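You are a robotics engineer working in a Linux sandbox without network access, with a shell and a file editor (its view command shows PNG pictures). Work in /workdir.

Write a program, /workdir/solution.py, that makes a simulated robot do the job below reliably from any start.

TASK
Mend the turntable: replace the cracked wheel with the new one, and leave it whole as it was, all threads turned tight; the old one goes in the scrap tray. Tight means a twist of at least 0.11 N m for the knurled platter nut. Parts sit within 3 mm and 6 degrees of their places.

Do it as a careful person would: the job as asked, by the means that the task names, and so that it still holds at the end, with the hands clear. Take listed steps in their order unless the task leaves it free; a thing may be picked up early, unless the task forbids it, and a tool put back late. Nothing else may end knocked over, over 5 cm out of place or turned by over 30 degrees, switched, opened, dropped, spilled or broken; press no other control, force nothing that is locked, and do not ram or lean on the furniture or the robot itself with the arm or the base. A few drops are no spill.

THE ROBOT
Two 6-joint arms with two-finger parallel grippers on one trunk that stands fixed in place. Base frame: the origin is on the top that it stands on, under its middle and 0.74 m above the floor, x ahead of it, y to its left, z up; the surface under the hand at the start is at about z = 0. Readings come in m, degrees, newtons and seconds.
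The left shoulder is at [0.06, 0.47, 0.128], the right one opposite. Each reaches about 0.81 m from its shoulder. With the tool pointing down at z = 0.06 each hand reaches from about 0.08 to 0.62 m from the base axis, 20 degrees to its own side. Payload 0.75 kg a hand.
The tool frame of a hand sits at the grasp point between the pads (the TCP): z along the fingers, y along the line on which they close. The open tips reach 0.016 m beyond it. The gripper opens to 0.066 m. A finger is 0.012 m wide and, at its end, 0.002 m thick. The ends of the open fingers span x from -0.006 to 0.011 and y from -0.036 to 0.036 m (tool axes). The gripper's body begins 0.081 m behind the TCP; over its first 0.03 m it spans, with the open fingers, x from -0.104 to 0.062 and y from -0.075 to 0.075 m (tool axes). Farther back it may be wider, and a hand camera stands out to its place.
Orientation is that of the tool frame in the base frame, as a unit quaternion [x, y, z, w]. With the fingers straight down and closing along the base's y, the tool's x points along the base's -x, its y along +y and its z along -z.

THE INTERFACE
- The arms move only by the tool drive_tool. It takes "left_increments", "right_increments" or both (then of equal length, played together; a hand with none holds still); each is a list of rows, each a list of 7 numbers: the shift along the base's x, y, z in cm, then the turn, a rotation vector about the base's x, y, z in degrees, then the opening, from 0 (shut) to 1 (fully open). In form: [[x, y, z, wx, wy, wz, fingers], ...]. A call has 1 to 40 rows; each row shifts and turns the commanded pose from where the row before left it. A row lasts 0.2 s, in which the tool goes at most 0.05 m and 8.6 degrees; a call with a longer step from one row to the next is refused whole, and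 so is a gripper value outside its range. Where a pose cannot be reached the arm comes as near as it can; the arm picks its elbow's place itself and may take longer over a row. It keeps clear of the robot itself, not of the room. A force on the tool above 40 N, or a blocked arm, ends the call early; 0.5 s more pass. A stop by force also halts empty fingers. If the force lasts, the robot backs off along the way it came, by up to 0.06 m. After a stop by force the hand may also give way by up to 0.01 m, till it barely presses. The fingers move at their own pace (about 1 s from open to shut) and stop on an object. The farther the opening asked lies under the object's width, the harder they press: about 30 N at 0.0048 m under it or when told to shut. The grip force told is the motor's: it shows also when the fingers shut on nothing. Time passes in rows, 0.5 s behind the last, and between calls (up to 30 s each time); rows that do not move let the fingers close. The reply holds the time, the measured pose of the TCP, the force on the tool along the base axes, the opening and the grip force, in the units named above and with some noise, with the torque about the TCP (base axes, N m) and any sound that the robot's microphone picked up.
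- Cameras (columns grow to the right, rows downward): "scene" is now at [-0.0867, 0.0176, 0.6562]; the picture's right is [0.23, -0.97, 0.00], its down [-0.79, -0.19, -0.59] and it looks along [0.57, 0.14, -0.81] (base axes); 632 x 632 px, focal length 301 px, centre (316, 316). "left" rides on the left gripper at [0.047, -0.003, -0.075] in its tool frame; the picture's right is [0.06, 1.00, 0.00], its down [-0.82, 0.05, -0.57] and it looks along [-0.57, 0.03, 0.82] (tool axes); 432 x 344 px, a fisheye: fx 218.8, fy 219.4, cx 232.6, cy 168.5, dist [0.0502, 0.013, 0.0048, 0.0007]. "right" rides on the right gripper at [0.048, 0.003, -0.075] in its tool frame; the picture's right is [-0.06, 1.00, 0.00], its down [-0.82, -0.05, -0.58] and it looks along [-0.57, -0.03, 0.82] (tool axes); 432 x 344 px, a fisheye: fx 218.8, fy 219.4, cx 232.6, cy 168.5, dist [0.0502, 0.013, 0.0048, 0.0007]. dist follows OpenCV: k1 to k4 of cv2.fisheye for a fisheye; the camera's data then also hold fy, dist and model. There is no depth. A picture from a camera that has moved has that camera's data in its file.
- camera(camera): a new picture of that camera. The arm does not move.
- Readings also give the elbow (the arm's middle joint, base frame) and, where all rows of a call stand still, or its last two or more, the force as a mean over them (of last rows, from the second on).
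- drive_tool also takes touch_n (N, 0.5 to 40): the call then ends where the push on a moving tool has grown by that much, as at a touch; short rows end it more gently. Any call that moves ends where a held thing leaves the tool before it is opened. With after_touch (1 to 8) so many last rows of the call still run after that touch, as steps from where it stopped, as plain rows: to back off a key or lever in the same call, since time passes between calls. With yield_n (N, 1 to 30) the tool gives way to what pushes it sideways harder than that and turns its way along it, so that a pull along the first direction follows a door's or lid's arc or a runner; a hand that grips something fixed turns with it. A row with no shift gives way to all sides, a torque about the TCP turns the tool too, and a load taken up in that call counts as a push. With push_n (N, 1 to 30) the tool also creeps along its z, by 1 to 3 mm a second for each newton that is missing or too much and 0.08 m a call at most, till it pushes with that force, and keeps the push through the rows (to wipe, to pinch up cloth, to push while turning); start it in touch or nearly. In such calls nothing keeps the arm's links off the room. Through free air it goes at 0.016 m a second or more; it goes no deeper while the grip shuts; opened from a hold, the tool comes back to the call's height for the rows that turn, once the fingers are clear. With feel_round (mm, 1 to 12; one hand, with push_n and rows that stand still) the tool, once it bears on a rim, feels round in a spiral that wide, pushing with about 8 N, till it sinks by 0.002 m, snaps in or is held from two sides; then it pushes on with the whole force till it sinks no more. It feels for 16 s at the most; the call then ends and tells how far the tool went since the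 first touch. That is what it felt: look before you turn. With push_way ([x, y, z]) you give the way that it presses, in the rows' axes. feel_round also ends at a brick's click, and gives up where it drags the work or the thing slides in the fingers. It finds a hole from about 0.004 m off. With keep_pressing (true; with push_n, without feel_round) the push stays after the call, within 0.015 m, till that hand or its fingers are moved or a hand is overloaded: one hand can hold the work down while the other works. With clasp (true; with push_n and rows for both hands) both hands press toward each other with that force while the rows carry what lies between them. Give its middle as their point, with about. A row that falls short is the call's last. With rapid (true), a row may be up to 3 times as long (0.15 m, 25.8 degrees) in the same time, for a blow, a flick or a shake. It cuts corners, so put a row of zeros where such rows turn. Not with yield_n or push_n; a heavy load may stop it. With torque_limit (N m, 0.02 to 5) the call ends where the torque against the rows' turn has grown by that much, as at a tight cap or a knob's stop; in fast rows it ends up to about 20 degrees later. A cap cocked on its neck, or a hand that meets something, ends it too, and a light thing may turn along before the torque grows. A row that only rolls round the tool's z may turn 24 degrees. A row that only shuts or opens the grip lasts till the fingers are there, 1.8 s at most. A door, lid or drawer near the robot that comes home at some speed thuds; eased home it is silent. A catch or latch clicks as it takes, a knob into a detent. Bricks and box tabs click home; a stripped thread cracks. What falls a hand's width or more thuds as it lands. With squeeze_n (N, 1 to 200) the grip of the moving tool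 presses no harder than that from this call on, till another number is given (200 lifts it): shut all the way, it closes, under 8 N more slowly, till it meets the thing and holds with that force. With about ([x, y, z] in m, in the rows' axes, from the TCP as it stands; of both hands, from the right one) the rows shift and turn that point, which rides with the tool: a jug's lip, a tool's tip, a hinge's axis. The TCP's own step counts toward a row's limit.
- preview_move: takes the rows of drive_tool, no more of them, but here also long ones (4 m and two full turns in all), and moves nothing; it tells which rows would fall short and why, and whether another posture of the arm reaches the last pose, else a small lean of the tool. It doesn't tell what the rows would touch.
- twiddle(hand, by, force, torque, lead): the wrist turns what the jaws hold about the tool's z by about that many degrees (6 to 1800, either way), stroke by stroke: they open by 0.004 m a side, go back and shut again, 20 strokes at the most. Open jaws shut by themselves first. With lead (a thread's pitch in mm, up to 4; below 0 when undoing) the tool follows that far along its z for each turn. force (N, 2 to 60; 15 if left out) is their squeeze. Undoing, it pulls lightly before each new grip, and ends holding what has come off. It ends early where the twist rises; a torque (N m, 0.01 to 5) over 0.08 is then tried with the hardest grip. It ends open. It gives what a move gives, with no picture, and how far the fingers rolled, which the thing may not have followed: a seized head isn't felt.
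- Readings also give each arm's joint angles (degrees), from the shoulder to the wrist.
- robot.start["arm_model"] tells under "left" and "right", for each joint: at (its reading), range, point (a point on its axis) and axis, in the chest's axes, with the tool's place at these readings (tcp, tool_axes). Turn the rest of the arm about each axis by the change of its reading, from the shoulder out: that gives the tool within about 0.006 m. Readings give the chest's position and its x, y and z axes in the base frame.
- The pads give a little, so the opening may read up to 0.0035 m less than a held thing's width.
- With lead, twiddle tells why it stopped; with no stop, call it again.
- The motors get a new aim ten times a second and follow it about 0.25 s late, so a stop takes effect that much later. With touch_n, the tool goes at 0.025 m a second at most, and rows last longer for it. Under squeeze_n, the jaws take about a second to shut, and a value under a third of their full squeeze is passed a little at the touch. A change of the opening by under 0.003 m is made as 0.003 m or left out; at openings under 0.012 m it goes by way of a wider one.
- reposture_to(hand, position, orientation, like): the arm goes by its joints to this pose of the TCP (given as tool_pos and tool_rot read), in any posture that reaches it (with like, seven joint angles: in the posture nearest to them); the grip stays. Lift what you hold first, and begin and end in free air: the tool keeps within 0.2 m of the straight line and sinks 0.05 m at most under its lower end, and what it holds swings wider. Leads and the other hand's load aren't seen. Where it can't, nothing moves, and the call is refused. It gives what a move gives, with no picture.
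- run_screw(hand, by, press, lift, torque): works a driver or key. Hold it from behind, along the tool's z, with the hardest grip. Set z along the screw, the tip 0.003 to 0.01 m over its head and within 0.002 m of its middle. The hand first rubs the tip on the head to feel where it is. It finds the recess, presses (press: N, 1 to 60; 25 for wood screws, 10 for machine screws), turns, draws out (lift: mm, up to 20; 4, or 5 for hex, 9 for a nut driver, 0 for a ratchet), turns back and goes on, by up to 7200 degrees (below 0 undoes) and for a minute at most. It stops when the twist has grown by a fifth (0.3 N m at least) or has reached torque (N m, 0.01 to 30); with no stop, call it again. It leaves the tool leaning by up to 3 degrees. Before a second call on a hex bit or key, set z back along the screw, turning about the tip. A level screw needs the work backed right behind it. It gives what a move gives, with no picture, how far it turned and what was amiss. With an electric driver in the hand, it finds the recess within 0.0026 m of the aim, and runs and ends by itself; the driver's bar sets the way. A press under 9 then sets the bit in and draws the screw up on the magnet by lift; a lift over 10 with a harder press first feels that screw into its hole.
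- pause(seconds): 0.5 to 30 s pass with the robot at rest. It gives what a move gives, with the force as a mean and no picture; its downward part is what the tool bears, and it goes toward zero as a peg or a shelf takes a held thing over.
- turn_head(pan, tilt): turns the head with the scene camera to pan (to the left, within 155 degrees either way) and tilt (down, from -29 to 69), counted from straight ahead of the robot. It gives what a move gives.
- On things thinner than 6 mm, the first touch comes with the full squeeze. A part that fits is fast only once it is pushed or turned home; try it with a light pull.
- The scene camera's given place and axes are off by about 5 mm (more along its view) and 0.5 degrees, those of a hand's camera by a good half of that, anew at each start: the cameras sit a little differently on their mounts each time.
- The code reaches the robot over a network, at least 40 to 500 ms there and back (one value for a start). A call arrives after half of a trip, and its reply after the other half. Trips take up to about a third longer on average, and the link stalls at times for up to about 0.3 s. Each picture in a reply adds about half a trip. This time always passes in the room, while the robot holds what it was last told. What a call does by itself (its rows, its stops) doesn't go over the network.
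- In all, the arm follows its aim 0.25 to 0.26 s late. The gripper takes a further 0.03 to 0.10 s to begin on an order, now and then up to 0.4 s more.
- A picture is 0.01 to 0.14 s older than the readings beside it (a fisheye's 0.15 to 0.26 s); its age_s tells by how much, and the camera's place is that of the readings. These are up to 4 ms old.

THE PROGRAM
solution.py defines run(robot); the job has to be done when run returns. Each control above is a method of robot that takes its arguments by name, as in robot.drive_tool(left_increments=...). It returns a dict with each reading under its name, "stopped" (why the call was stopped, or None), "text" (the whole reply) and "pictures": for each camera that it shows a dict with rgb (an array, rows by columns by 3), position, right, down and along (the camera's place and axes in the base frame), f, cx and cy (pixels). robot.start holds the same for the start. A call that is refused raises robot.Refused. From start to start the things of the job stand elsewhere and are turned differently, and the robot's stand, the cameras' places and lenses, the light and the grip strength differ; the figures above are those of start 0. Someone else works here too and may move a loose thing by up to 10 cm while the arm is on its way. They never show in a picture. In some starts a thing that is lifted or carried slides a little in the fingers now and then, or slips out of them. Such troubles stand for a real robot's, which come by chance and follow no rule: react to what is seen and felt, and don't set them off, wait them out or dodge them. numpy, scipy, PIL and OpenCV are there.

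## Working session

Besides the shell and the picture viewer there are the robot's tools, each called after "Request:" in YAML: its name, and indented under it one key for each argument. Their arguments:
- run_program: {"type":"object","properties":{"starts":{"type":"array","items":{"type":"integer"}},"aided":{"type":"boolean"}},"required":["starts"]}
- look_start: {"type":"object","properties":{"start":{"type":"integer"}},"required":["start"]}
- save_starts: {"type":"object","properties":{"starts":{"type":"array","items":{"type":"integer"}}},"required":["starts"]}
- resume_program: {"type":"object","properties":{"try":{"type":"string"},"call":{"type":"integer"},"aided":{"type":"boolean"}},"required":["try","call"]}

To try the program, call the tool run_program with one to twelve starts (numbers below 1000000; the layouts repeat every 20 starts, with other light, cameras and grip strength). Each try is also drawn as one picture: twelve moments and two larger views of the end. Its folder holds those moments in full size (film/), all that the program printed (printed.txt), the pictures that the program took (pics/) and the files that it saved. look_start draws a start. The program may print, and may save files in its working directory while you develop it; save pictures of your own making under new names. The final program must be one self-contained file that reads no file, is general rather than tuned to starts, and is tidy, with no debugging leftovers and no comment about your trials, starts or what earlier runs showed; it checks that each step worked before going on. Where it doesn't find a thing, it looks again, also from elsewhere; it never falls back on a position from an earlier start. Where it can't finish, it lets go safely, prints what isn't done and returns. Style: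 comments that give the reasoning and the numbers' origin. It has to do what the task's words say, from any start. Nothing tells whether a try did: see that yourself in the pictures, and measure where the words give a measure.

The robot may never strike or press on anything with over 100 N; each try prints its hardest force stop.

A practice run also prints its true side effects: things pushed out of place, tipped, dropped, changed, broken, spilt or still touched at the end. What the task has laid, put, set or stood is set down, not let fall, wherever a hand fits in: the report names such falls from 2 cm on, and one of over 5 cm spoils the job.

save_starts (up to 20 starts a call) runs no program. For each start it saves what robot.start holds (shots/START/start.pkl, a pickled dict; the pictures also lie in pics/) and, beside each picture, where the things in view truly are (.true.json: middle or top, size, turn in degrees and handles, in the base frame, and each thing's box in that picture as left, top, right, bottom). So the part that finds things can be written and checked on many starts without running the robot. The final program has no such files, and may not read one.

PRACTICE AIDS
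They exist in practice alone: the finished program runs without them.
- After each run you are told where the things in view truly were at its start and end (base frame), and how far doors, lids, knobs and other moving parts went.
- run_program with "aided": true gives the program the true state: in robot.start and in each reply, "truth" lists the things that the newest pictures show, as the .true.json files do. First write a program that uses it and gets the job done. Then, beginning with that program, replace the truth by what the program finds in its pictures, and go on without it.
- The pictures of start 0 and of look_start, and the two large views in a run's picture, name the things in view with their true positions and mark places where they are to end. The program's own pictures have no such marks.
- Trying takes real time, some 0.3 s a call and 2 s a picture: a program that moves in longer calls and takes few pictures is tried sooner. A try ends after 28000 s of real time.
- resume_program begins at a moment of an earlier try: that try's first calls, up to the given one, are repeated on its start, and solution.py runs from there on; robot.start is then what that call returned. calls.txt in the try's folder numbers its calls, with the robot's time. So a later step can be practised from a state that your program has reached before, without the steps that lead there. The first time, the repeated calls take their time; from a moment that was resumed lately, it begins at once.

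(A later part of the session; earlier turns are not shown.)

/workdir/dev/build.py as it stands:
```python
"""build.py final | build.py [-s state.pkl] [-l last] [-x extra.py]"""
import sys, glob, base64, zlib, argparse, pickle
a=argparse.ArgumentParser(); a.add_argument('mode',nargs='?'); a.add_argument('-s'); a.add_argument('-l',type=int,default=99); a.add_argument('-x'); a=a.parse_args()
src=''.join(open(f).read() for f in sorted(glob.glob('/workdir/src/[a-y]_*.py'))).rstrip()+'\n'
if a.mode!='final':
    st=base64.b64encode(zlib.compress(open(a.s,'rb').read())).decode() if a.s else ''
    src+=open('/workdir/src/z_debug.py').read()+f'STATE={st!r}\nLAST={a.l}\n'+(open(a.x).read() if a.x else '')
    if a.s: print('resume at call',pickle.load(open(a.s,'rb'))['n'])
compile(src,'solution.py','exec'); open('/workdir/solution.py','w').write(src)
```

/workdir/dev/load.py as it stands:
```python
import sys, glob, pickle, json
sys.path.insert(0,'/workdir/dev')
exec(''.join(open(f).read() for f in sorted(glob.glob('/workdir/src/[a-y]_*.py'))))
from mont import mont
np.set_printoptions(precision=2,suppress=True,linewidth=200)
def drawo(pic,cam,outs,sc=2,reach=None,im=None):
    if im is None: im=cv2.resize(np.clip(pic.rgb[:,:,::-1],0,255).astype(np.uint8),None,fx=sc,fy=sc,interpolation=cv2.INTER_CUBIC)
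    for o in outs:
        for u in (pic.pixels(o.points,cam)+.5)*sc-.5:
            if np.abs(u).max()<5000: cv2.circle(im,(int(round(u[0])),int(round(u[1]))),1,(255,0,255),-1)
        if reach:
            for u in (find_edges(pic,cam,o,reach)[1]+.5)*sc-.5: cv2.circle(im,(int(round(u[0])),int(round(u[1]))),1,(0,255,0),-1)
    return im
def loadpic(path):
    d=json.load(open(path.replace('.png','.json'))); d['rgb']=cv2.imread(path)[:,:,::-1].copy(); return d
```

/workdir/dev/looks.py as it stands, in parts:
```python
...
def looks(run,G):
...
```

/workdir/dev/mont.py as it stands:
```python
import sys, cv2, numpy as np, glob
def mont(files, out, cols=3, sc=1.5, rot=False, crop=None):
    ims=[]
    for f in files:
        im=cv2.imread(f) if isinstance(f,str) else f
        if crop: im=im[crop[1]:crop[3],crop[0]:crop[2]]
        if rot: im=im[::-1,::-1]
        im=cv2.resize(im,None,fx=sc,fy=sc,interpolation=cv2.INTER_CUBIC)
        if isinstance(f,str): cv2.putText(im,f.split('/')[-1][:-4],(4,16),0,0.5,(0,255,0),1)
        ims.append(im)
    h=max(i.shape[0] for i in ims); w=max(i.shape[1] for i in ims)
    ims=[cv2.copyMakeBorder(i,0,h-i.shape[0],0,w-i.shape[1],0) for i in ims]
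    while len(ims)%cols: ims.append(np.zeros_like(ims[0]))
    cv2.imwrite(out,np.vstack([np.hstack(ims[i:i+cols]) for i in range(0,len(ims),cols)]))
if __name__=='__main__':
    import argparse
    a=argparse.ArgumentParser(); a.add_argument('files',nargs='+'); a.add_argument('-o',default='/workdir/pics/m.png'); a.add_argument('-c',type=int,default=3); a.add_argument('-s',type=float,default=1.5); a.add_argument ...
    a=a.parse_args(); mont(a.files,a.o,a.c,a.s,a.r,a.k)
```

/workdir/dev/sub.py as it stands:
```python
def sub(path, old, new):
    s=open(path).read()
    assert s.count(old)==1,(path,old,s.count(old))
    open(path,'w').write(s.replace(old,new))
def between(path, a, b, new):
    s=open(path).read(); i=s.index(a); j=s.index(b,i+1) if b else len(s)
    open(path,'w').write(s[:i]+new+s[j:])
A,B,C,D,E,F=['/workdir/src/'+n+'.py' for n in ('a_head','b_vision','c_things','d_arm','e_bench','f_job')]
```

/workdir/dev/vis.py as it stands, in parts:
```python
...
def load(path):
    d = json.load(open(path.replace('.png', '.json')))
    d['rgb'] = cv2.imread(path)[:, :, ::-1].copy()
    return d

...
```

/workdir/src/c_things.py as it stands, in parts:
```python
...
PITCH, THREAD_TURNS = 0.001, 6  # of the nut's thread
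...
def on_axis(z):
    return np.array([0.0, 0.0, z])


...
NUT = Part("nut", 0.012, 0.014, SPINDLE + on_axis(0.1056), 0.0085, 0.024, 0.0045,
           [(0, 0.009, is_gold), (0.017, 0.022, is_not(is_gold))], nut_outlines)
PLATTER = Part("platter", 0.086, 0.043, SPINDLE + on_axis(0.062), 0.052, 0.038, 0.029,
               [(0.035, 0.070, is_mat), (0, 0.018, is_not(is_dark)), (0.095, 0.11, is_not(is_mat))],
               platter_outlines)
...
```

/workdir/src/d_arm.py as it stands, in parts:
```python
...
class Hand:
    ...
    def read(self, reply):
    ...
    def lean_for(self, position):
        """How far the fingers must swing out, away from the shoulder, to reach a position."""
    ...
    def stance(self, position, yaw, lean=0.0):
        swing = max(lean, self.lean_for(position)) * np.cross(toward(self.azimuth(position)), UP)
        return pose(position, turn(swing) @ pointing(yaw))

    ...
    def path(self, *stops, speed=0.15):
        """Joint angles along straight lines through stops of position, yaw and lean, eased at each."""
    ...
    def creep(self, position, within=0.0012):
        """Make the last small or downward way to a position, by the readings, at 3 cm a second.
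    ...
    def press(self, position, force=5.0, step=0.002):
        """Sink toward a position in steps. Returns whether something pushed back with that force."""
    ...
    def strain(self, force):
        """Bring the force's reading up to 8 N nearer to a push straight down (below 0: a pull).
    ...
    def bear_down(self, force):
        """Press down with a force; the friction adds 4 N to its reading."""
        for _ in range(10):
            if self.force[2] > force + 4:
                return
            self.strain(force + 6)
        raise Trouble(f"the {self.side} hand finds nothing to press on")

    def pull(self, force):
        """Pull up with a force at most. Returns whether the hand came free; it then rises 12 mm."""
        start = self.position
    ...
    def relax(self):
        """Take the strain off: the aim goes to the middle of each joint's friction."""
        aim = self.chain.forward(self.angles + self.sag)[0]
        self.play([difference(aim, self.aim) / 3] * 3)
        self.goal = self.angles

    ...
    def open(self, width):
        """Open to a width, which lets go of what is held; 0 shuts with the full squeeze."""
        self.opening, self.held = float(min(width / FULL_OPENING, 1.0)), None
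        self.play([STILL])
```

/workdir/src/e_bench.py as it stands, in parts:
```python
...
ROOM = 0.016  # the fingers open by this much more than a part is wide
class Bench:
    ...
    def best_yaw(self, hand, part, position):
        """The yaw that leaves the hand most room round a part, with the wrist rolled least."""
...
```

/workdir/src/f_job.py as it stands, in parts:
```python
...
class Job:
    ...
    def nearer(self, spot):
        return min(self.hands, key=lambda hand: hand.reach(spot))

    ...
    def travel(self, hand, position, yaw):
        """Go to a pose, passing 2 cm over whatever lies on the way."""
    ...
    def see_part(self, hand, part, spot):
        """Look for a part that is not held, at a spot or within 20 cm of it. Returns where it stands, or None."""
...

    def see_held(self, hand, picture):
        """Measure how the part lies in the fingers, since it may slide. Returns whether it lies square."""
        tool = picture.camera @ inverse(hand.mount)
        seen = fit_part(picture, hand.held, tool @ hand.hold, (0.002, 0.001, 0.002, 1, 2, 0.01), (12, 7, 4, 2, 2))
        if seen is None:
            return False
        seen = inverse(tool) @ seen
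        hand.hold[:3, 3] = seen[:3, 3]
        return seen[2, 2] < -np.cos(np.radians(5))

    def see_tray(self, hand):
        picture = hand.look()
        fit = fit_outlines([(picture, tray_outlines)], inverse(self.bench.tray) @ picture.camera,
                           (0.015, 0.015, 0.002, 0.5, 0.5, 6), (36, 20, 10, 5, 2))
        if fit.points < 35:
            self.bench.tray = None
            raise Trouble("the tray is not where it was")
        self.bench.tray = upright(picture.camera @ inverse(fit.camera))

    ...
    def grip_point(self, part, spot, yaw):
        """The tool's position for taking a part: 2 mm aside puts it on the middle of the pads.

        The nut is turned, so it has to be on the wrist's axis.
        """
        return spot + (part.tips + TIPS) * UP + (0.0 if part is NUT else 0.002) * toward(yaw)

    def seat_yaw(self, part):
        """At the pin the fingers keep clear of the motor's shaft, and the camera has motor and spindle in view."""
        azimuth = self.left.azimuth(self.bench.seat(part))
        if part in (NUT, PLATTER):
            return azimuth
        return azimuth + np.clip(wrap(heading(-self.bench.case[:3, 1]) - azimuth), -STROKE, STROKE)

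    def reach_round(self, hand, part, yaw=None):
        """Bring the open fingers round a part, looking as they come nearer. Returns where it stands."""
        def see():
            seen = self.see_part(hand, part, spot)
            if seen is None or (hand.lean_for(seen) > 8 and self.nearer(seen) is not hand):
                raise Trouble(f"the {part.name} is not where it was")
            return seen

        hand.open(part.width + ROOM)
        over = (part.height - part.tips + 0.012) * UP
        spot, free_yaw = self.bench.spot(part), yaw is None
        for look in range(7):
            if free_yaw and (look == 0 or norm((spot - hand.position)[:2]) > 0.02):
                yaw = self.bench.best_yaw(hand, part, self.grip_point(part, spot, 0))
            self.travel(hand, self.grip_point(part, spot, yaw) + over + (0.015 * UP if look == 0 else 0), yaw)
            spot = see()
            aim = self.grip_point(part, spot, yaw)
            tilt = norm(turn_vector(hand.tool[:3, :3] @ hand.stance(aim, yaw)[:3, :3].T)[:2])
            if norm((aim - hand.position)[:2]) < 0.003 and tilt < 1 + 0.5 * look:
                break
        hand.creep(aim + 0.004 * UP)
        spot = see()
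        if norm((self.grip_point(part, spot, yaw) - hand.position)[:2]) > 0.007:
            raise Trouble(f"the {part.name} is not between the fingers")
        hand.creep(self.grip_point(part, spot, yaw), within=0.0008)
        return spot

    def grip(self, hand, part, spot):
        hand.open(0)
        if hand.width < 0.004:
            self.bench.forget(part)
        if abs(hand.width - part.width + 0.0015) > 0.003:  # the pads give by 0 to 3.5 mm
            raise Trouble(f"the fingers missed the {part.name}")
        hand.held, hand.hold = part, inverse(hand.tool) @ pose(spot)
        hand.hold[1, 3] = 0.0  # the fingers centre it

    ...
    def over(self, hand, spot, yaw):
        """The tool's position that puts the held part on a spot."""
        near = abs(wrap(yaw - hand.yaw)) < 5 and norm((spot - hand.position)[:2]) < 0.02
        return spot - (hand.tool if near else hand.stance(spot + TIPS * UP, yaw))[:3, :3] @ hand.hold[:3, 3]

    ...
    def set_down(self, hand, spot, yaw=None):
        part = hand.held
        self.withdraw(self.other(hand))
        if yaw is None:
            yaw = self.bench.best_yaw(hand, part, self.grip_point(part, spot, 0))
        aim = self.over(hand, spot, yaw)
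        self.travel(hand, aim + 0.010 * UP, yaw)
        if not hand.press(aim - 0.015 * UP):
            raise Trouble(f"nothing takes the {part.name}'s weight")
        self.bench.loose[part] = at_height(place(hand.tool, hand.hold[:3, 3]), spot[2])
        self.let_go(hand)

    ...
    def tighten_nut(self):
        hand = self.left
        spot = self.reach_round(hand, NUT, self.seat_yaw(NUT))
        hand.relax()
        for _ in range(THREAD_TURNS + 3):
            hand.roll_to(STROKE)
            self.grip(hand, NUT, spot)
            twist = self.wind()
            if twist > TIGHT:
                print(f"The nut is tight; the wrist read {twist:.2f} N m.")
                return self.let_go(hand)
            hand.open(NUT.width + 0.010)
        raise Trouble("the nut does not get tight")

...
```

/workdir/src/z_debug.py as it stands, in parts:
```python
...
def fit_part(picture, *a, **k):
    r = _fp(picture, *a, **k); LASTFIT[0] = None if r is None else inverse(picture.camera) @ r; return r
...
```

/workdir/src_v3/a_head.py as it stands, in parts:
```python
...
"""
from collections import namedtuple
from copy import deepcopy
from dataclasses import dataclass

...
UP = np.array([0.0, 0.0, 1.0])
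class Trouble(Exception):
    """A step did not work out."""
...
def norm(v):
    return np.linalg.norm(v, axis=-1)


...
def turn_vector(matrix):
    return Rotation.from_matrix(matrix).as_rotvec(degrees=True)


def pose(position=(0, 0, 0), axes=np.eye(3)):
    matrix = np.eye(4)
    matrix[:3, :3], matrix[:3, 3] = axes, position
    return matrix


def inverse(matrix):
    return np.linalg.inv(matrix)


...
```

```bash
cd /workdir && python3 - <<'EOF'
exec(open('/workdir/dev/sub.py').read())
sub(C,'0.052, 0.038, 0.029,','0.052, 0.038, 0.027,')
between(F,'    def see_held(self','    def see_tray(','''    def see_held(self, hand, picture):
        """Measure how the part lies in the fingers, down which it may slide. Returns whether it lies square."""
        part, tool = hand.held, picture.camera @ inverse(hand.mount)
        for slid in np.arange(0, part.height - part.tips, 0.005):
            seen = fit_part(picture, part, tool @ pose(on_axis(slid)) @ hand.hold,
                            (0.002, 0.001, 0.002, 1, 2, 0.01), (12, 7, 4, 2, 2))
            if seen is not None:
                seen = inverse(tool) @ seen
                hand.hold[:3, 3] = seen[:3, 3]
                return seen[2, 2] < -np.cos(np.radians(5))
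        return False

''')
between(F,'    def reach_round(self','    def grip(','''    def reach_round(self, hand, part, yaw=None, higher=0.0):
        """Bring the open fingers round a part, looking as they come nearer. Returns where it stands."""
        def see():
            seen = self.see_part(hand, part, spot)
            if seen is None or (hand.lean_for(seen) > 8 and self.nearer(seen) is not hand):
                raise Trouble(f"the {part.name} is not where it was")
            return seen

        def aim(above=0.0):
            return self.grip_point(part, spot, yaw) + (higher + above) * UP

        hand.open(part.width + ROOM)
        clear = part.height - part.tips + 0.012
        spot, free_yaw = self.bench.spot(part), yaw is None
        for look in range(7):
            if free_yaw and (look == 0 or norm((spot - hand.position)[:2]) > 0.02):
                yaw = self.bench.best_yaw(hand, part, self.grip_point(part, spot, 0))
            self.travel(hand, aim(clear + (0.015 if look == 0 else 0)), yaw)
            spot = see()
            tilt = norm(turn_vector(hand.tool[:3, :3] @ hand.stance(aim(), yaw)[:3, :3].T)[:2])
            if norm((aim() - hand.position)[:2]) < 0.003 and tilt < 1 + 0.5 * look:
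                break
        hand.creep(aim(0.004))
        spot = see()
        if norm((aim() - hand.position)[:2]) > 0.007:
            raise Trouble(f"the {part.name} is not between the fingers")
        hand.creep(aim(), within=0.0008)
        return spot

''')
sub(F,'''        spot = self.reach_round(hand, NUT, self.seat_yaw(NUT))
        hand.relax()
        for _ in range(THREAD_TURNS + 3):''','''        spot = self.reach_round(hand, NUT, self.seat_yaw(NUT), higher=0.0025)  # the nut draws the hand down with it
        hand.relax()
        for _ in range(THREAD_TURNS + 3):''')
sub(F,'''        aim = self.over(hand, spot, yaw)
        self.travel(hand, aim + 0.010 * UP, yaw)
        if not hand.press(aim - 0.015 * UP):''','''        self.travel(hand, self.over(hand, spot, yaw) + 0.02 * UP, yaw)
        self.see_held(hand, hand.look())
        aim = self.over(hand, spot, yaw)
        hand.creep(aim + 0.008 * UP)
        if not hand.press(aim - 0.015 * UP):''')
sub(D,'''            if self.force[2] > force + 4:
                return
            self.strain(force + 6)
''','''            if self.force[2] > force + 4:
                return
            # Near its full stretch the arm's friction can swell the reading to the robot's limit,
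            # which ends the push; it is then built up anew.
            with suppress(Trouble):
                self.strain(force + 6)
''')
sub(D,'''        for _ in range(10):
            if self.force[2] > force + 4:''','''        for _ in range(15):
            if self.force[2] > force + 4:''')
sub(A,'from collections import namedtuple\n','from collections import namedtuple\nfrom contextlib import suppress\n')
EOF
cat > dev/t_slid.py <<'EOF'
exec(open('/workdir/dev/load.py').read())
from looks import looks
L=looks('018_start516',globals())
import types
for n in L:
    d=L[n]
    if d['held']=='platter':
        h=types.SimpleNamespace(held=PLATTER,hold=d['hold'].copy(),mount=d['mount'])
        if n>=322 and n<335: h.hold[:3,3]=[.00249,0,.04404]
        print(n,d['who'],Job.see_held(None,h,d['pic']),h.hold[:3,3]*1000)
EOF
python3 dev/t_slid.py; python3 - <<'EOF'
import sys; sys.path.insert(0,'/workdir/dev')
from mont import mont
EOF
python3 dev/mont.py runs/018_start516/fit_0318* runs/018_start516/fit_0322* -c 2 -s 0.7
```

```text
109 remove_platter/park/fetch True [ 1.78  0.05 45.53]
318 logged/fit_platter/fetch True [ 2.48 -0.02 44.07]
322 fit_platter/fit_loosely/slide_on True [ 2.87  0.21 57.59]
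330 remove_platter/park/fetch True [ 2.71  0.23 57.39]
366 logged/fit_platter/fetch True [ 1.9   0.01 44.21]
370 fit_platter/fit_loosely/slide_on True [ 1.97 -0.01 44.39]
372 fit_platter/fit_loosely/slide_on True [ 1.96 -0.   44.41]
```

View /workdir/pics/m.png

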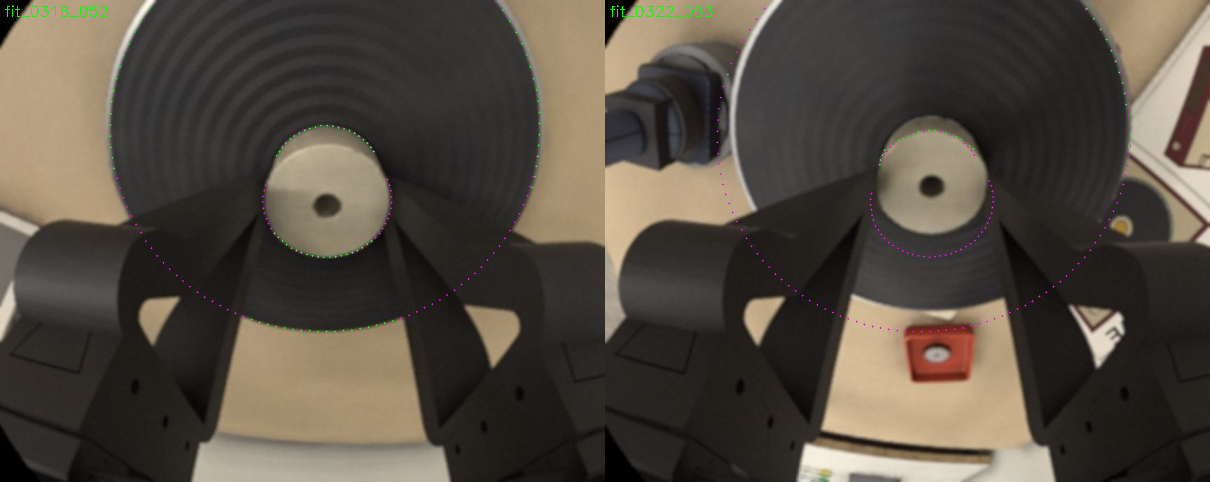

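```bash
cd /workdir && sed -i 's/0.052, 0.038, 0.027,/0.052, 0.038, 0.026,/' src/c_things.py && python3 dev/build.py && python3 dev/fake.py 2>&1 | tail -2 | cut -c1-200
```

```text
18 ('nut', [265.0, 340.0, 0.0], np.float64(0.24)) ('platter', [350.0, 470.0, 0.0], np.float64(0.29)) ('cap', [260.0, 215.0, 58.0], np.float64(0.32)) ('cracked wheel', [215.0, 60.0, 58.0], np.float64(0
19 ('nut', [290.0, 395.0, 0.0], np.float64(0.24)) ('platter', [360.0, 505.0, 0.0], np.float64(0.3)) ('cap', [315.0, 280.0, 58.0], np.float64(0.32)) ('cracked wheel', [195.0, -5.0, 0.0], np.float64(0.4
```

Request:
run_program:
  starts: [2001,2102,2204,2308,2409,2510,2612,2714,2815,2916,3017,3118]
  aided: true

```text
start 2001: the program ran to its end; ended at 485 s after 263 calls; force stops 0; side effects: none; picture: runs/019_start2001/film.png
truly, at the start (base frame, m): turntable case middle [0.215, 0.178, 0.057], turned -61.0 degrees; new wheel middle [0.151, -0.075, 0.004], turned 104.0 degrees; platter middle [0.203, 0.201, 0.084], turned -61.0 degrees; knurled platter nut middle [0.203, 0.201, 0.113], turned -61.0 degrees; scrap tray top [0.275, -0.165, 0.004], turned 114.0 degrees; scrap tray middle [0.275, -0.165, 0.011], turned 114.0 degrees; service leaflet middle [0.503, 0.102, 0.133], turned -92.0 degrees
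truly, at the end (base frame, m): turntable case middle [0.215, 0.178, 0.057], turned -61.0 degrees; new wheel middle [0.151, -0.075, 0.004], turned 104.0 degrees; platter middle [0.357, 0.502, 0.022], turned 11.0 degrees; wheel cap middle [0.219, 0.273, 0.063], turned 153.0 degrees; knurled platter nut middle [0.308, 0.382, 0.007], turned -110.0 degrees; cracked wheel middle [0.272, -0.164, 0.008], turned 82.0 degrees; scrap tray top [0.275, -0.165, 0.004], turned 114.0 degrees; scrap tray middle [0.275, -0.165, 0.011], turned 114.0 degrees; service leaflet middle [0.503, 0.102, 0.133], turned -92.0 degrees
Trouble in fit_wheel: a pose is out of the arm's reach
Trouble in fit_wheel: a pose is out of the arm's reach
Trouble in fit_wheel: a pose is out of the arm's reach
Trouble in fit_wheel: a pose is out of the arm's reach
FAILED Trouble('gave up')

start 2102: the program ran to its end; ended at 975 s after 553 calls; force stops 0; side effects: none; picture: runs/019_start2102/film.png
truly, at the start (base frame, m): turntable case middle [0.258, 0.226, 0.057], turned -87.0 degrees; new wheel middle [0.194, -0.049, 0.004], turned 106.0 degrees; platter middle [0.257, 0.252, 0.084], turned -87.0 degrees; knurled platter nut middle [0.257, 0.252, 0.113], turned -87.0 degrees; scrap tray top [0.359, -0.007, 0.004], turned 55.0 degrees
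truly, at the end (base frame, m): turntable case middle [0.258, 0.226, 0.057], turned -87.0 degrees; platter middle [0.257, 0.251, 0.084], turned -92.0 degrees; knurled platter nut middle [0.257, 0.252, 0.113], turned -38.0 degrees; cracked wheel middle [0.357, -0.01, 0.008], turned -136.0 degrees; scrap tray top [0.359, -0.007, 0.004], turned 55.0 degrees; service leaflet middle [0.579, 0.154, 0.133], turned -83.0 degrees
Trouble in scrap_wheel: the cracked wheel has slipped out of the fingers
The nut is tight; the wrist read 0.20 N m.
END 553

start 2204: the program ran to its end; ended at 873 s after 558 calls; force stops 0; side effects: none; picture: runs/019_start2204/film.png
truly, at the start (base frame, m): turntable case middle [0.292, 0.24, 0.057], turned -67.0 degrees; new wheel middle [0.324, 0.006, 0.004], turned 137.0 degrees; platter middle [0.282, 0.264, 0.084], turned -67.0 degrees; knurled platter nut middle [0.282, 0.264, 0.113], turned -67.0 degrees; scrap tray top [0.391, -0.161, 0.004], turned 106.0 degrees; scrap tray middle [0.391, -0.161, 0.011], turned 106.0 degrees
truly, at the end (base frame, m): turntable case middle [0.292, 0.241, 0.057], turned -67.0 degrees; platter middle [0.282, 0.264, 0.084], turned -75.0 degrees; knurled platter nut middle [0.282, 0.265, 0.113], turned 40.0 degrees; cracked wheel middle [0.388, -0.158, 0.008], turned -2.0 degrees; scrap tray top [0.391, -0.161, 0.004], turned 106.0 degrees; scrap tray middle [0.391, -0.161, 0.011], turned 106.0 degrees
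The nut is tight; the wrist read 0.22 N m.
END 558

start 2308: the program ran to its end; ended at 857 s after 586 calls; force stops 0; side effects: none; picture: runs/019_start2308/film.png
truly, at the start (base frame, m): turntable case middle [0.27, 0.054, 0.057], turned -142.0 degrees; new wheel middle [0.262, -0.293, 0.004], turned -149.0 degrees; platter middle [0.291, 0.07, 0.084], turned -142.0 degrees; knurled platter nut middle [0.291, 0.07, 0.113], turned -142.0 degrees; scrap tray top [0.378, -0.281, 0.004], turned -71.0 degrees; scrap tray middle [0.378, -0.281, 0.011], turned -71.0 degrees; service leaflet middle [0.591, 0.052, 0.133], turned -92.0 degrees
truly, at the end (base frame, m): turntable case middle [0.269, 0.055, 0.057], turned -142.0 degrees; platter middle [0.29, 0.071, 0.084], turned -136.0 degrees; knurled platter nut middle [0.29, 0.071, 0.113], turned -101.0 degrees; cracked wheel middle [0.377, -0.277, 0.008], turned -84.0 degrees; scrap tray top [0.378, -0.281, 0.004], turned -71.0 degrees; scrap tray middle [0.378, -0.281, 0.011], turned -71.0 degrees
The nut is tight; the wrist read 0.21 N m.
END 586

start 2409: the program ran to its end; ended at 376 s after 219 calls; force stops 0; side effects: none; picture: runs/019_start2409/film.png
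truly, at the start (base frame, m): turntable case middle [0.343, 0.222, 0.057], turned -79.0 degrees; new wheel middle [0.321, 0.017, 0.004], turned -163.0 degrees; platter middle [0.338, 0.248, 0.084], turned -79.0 degrees; knurled platter nut middle [0.338, 0.248, 0.113], turned -79.0 degrees; scrap tray top [0.439, -0.084, 0.004], turned -99.0 degrees; scrap tray middle [0.439, -0.084, 0.011], turned -99.0 degrees
truly, at the end (base frame, m): turntable case middle [0.343, 0.222, 0.057], turned -79.0 degrees; new wheel middle [0.321, 0.017, 0.004], turned -163.0 degrees; platter middle [0.367, 0.541, 0.022], turned -29.0 degrees; wheel cap middle [0.285, 0.275, 0.074], turned -79.0 degrees; knurled platter nut middle [0.312, 0.416, 0.007], turned -177.0 degrees; cracked wheel middle [0.285, 0.275, 0.065], turned -79.0 degrees; scrap tray top [0.439, -0.084, 0.004], turned -99.0 degrees; service leaflet middle [0.602, 0.214, 0.133], turned -92.0 degrees
Trouble in remove_cap: a pose is out of the arm's reach
Trouble in remove_cap: a pose is out of the arm's reach
Trouble in remove_cap: a pose is out of the arm's reach
Trouble in remove_cap: a pose is out of the arm's reach
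FAILED Trouble('gave up')

start 2510: the program ran to its end; ended at 958 s after 573 calls; force stops 0; side effects: none; picture: runs/019_start2510/film.png
truly, at the start (base frame, m): turntable case middle [0.361, 0.172, 0.057], turned -52.0 degrees; new wheel middle [0.174, -0.09, 0.004], turned -147.0 degrees; platter middle [0.346, 0.192, 0.084], turned -52.0 degrees; knurled platter nut middle [0.346, 0.192, 0.113], turned -52.0 degrees; scrap tray top [0.372, -0.207, 0.004], turned 119.0 degrees; scrap tray middle [0.372, -0.207, 0.011], turned 119.0 degrees
truly, at the end (base frame, m): turntable case middle [0.361, 0.171, 0.057], turned -52.0 degrees; platter middle [0.345, 0.192, 0.084], turned -52.0 degrees; knurled platter nut middle [0.345, 0.192, 0.113], turned 9.0 degrees; cracked wheel middle [0.375, -0.211, 0.008], turned 15.0 degrees; scrap tray top [0.374, -0.206, 0.004], turned 119.0 degrees; scrap tray middle [0.374, -0.206, 0.011], turned 119.0 degrees
The nut is tight; the wrist read 0.22 N m.
END 573

start 2612: the program ran to its end; ended at 801 s after 533 calls; force stops 0; side effects: none; picture: runs/019_start2612/film.png
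truly, at the start (base frame, m): turntable case middle [0.274, 0.234, 0.057], turned -123.0 degrees; new wheel middle [0.145, -0.079, 0.004], turned 171.0 degrees; platter middle [0.288, 0.256, 0.084], turned -123.0 degrees; knurled platter nut middle [0.288, 0.256, 0.113], turned -123.0 degrees; scrap tray top [0.27, -0.024, 0.004], turned -11.0 degrees; service leaflet middle [0.587, 0.222, 0.133], turned -94.0 degrees
truly, at the end (base frame, m): turntable case middle [0.274, 0.234, 0.057], turned -123.0 degrees; platter middle [0.288, 0.256, 0.084], turned -122.0 degrees; knurled platter nut middle [0.288, 0.256, 0.113], turned -75.0 degrees; cracked wheel middle [0.269, -0.023, 0.008], turned -25.0 degrees; scrap tray top [0.27, -0.024, 0.004], turned -11.0 degrees; service leaflet middle [0.587, 0.222, 0.133], turned -94.0 degrees
The nut is tight; the wrist read 0.22 N m.
END 533

start 2714: the program ran to its end; ended at 849 s after 605 calls; force stops 0; side effects: none; picture: runs/019_start2714/film.png
truly, at the start (base frame, m): turntable case middle [0.219, 0.142, 0.057], turned -103.0 degrees; new wheel middle [0.287, -0.155, 0.004], turned -105.0 degrees; platter middle [0.225, 0.167, 0.084], turned -103.0 degrees; knurled platter nut middle [0.225, 0.167, 0.113], turned -103.0 degrees; scrap tray top [0.417, -0.111, 0.004], turned -70.0 degrees; scrap tray middle [0.417, -0.111, 0.011], turned -70.0 degrees; service leaflet middle [0.644, 0.123, 0.133], turned -88.0 degrees
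truly, at the end (base frame, m): turntable case middle [0.219, 0.142, 0.057], turned -103.0 degrees; platter middle [0.225, 0.167, 0.084], turned -105.0 degrees; knurled platter nut middle [0.225, 0.167, 0.113], turned -11.0 degrees; cracked wheel middle [0.416, -0.107, 0.008], turned 127.0 degrees; scrap tray top [0.417, -0.111, 0.004], turned -70.0 degrees; scrap tray middle [0.417, -0.111, 0.011], turned -70.0 degrees
The nut is tight; the wrist read 0.21 N m.
END 605

start 2815: the program ran to its end; ended at 729 s after 539 calls; force stops 0; side effects: none; picture: runs/019_start2815/film.png
truly, at the start (base frame, m): turntable case middle [0.252, 0.259, 0.057], turned -126.0 degrees; new wheel middle [0.349, 0.059, 0.004], turned 92.0 degrees; platter middle [0.267, 0.28, 0.084], turned -126.0 degrees; knurled platter nut middle [0.267, 0.28, 0.113], turned -126.0 degrees; scrap tray top [0.181, -0.021, 0.004], turned -24.0 degrees; service leaflet middle [0.58, 0.194, 0.133], turned -83.0 degrees
truly, at the end (base frame, m): turntable case middle [0.251, 0.26, 0.057], turned -125.0 degrees; platter middle [0.266, 0.281, 0.084], turned -119.0 degrees; knurled platter nut middle [0.266, 0.281, 0.113], turned -78.0 degrees; cracked wheel middle [0.182, -0.019, 0.008], turned -9.0 degrees; scrap tray top [0.181, -0.021, 0.004], turned -24.0 degrees; service leaflet middle [0.58, 0.194, 0.133], turned -83.0 degrees
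The nut is tight; the wrist read 0.21 N m.
END 539

start 2916: the program ran to its end; ended at 838 s after 573 calls; force stops 0; side effects: none; picture: runs/019_start2916/film.png
truly, at the start (base frame, m): turntable case middle [0.18, 0.015, 0.057], turned -95.0 degrees; new wheel middle [0.123, -0.186, 0.004], turned 3.0 degrees; platter middle [0.182, 0.041, 0.084], turned -95.0 degrees; knurled platter nut middle [0.182, 0.041, 0.113], turned -95.0 degrees; scrap tray top [0.301, -0.26, 0.004], turned 111.0 degrees; service leaflet middle [0.45, 0.112, 0.133], turned -103.0 degrees; scrap tray middle [0.301, -0.26, 0.011], turned 111.0 degrees
truly, at the end (base frame, m): turntable case middle [0.18, 0.015, 0.057], turned -95.0 degrees; platter middle [0.182, 0.041, 0.084], turned -93.0 degrees; knurled platter nut middle [0.182, 0.041, 0.113], turned -18.0 degrees; cracked wheel middle [0.295, -0.251, 0.008], turned 108.0 degrees; scrap tray top [0.298, -0.252, 0.004], turned 110.0 degrees; scrap tray middle [0.298, -0.252, 0.011], turned 110.0 degrees; service leaflet middle [0.45, 0.112, 0.133], turned -103.0 degrees
The nut is tight; the wrist read 0.21 N m.
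END 573

start 3017: the program ran to its end; ended at 828 s after 577 calls; force stops 0; side effects: none; picture: runs/019_start3017/film.png
truly, at the start (base frame, m): turntable case middle [0.263, 0.265, 0.057], turned -75.0 degrees; new wheel middle [0.403, -0.009, 0.004], turned -168.0 degrees; platter middle [0.257, 0.29, 0.084], turned -75.0 degrees; knurled platter nut middle [0.257, 0.29, 0.113], turned -75.0 degrees; scrap tray top [0.281, -0.121, 0.004], turned -77.0 degrees; scrap tray middle [0.281, -0.121, 0.011], turned -77.0 degrees
truly, at the end (base frame, m): turntable case middle [0.263, 0.265, 0.057], turned -75.0 degrees; platter middle [0.257, 0.289, 0.084], turned -76.0 degrees; knurled platter nut middle [0.257, 0.29, 0.113], turned -35.0 degrees; cracked wheel middle [0.278, -0.118, 0.008], turned -36.0 degrees; scrap tray top [0.281, -0.121, 0.004], turned -77.0 degrees; service leaflet middle [0.562, 0.21, 0.133], turned -85.0 degrees; scrap tray middle [0.281, -0.121, 0.011], turned -77.0 degrees
The nut is tight; the wrist read 0.23 N m.
END 577

start 3118: the program ran to its end; ended at 827 s after 546 calls; force stops 0; side effects: none; picture: runs/019_start3118/film.png
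truly, at the start (base frame, m): turntable case middle [0.248, 0.111, 0.057], turned -65.0 degrees; new wheel middle [0.445, 0.053, 0.004], turned 56.0 degrees; platter middle [0.237, 0.135, 0.084], turned -65.0 degrees; knurled platter nut middle [0.237, 0.135, 0.113], turned -65.0 degrees; scrap tray top [0.357, -0.174, 0.004], turned -112.0 degrees; scrap tray middle [0.357, -0.174, 0.011], turned -112.0 degrees; service leaflet middle [0.64, 0.113, 0.133], turned -98.0 degrees
truly, at the end (base frame, m): turntable case middle [0.247, 0.112, 0.057], turned -65.0 degrees; platter middle [0.236, 0.136, 0.084], turned -64.0 degrees; knurled platter nut middle [0.236, 0.136, 0.113], turned -13.0 degrees; cracked wheel middle [0.356, -0.175, 0.008], turned -96.0 degrees; scrap tray top [0.357, -0.174, 0.004], turned -112.0 degrees; scrap tray middle [0.357, -0.174, 0.011], turned -112.0 degrees
The nut is tight; the wrist read 0.20 N m.
END 546
```

```bash
cd /workdir && ls && wc -l src/*.py && cat dev/why.sh && ls runs | tail -30
```

```text
dev
pics
runs
shots
solution.py
src
src_v1
src_v2
src_v3
start0
   83 src/a_head.py
  223 src/b_vision.py
  205 src/c_things.py
  379 src/d_arm.py
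  129 src/e_bench.py
  595 src/f_job.py
  136 src/z_debug.py
 1750 total
#!/bin/bash
# why.sh run start before after
grep -B${3:-10} -A${4:-2} "^TROUBLE" /workdir/runs/$1_start$2/trace.txt | sed -E 's/_run_code\///; s/ +/ /g; s/\[ /[/g; s/ \]/]/g; s/, /,/g' | cut -c1-${W:-170}
015_start6
015_start7
015_start8
015_start9
016_start14
017_start14
018_start1011
018_start103
018_start1106
018_start1207
018_start205
018_start313
018_start415
018_start516
018_start617
018_start718
018_start819
018_start900
019_start2001
019_start2102
019_start2204
019_start2308
019_start2409
019_start2510
019_start2612
019_start2714
019_start2815
019_start2916
019_start3017
019_start3118
```

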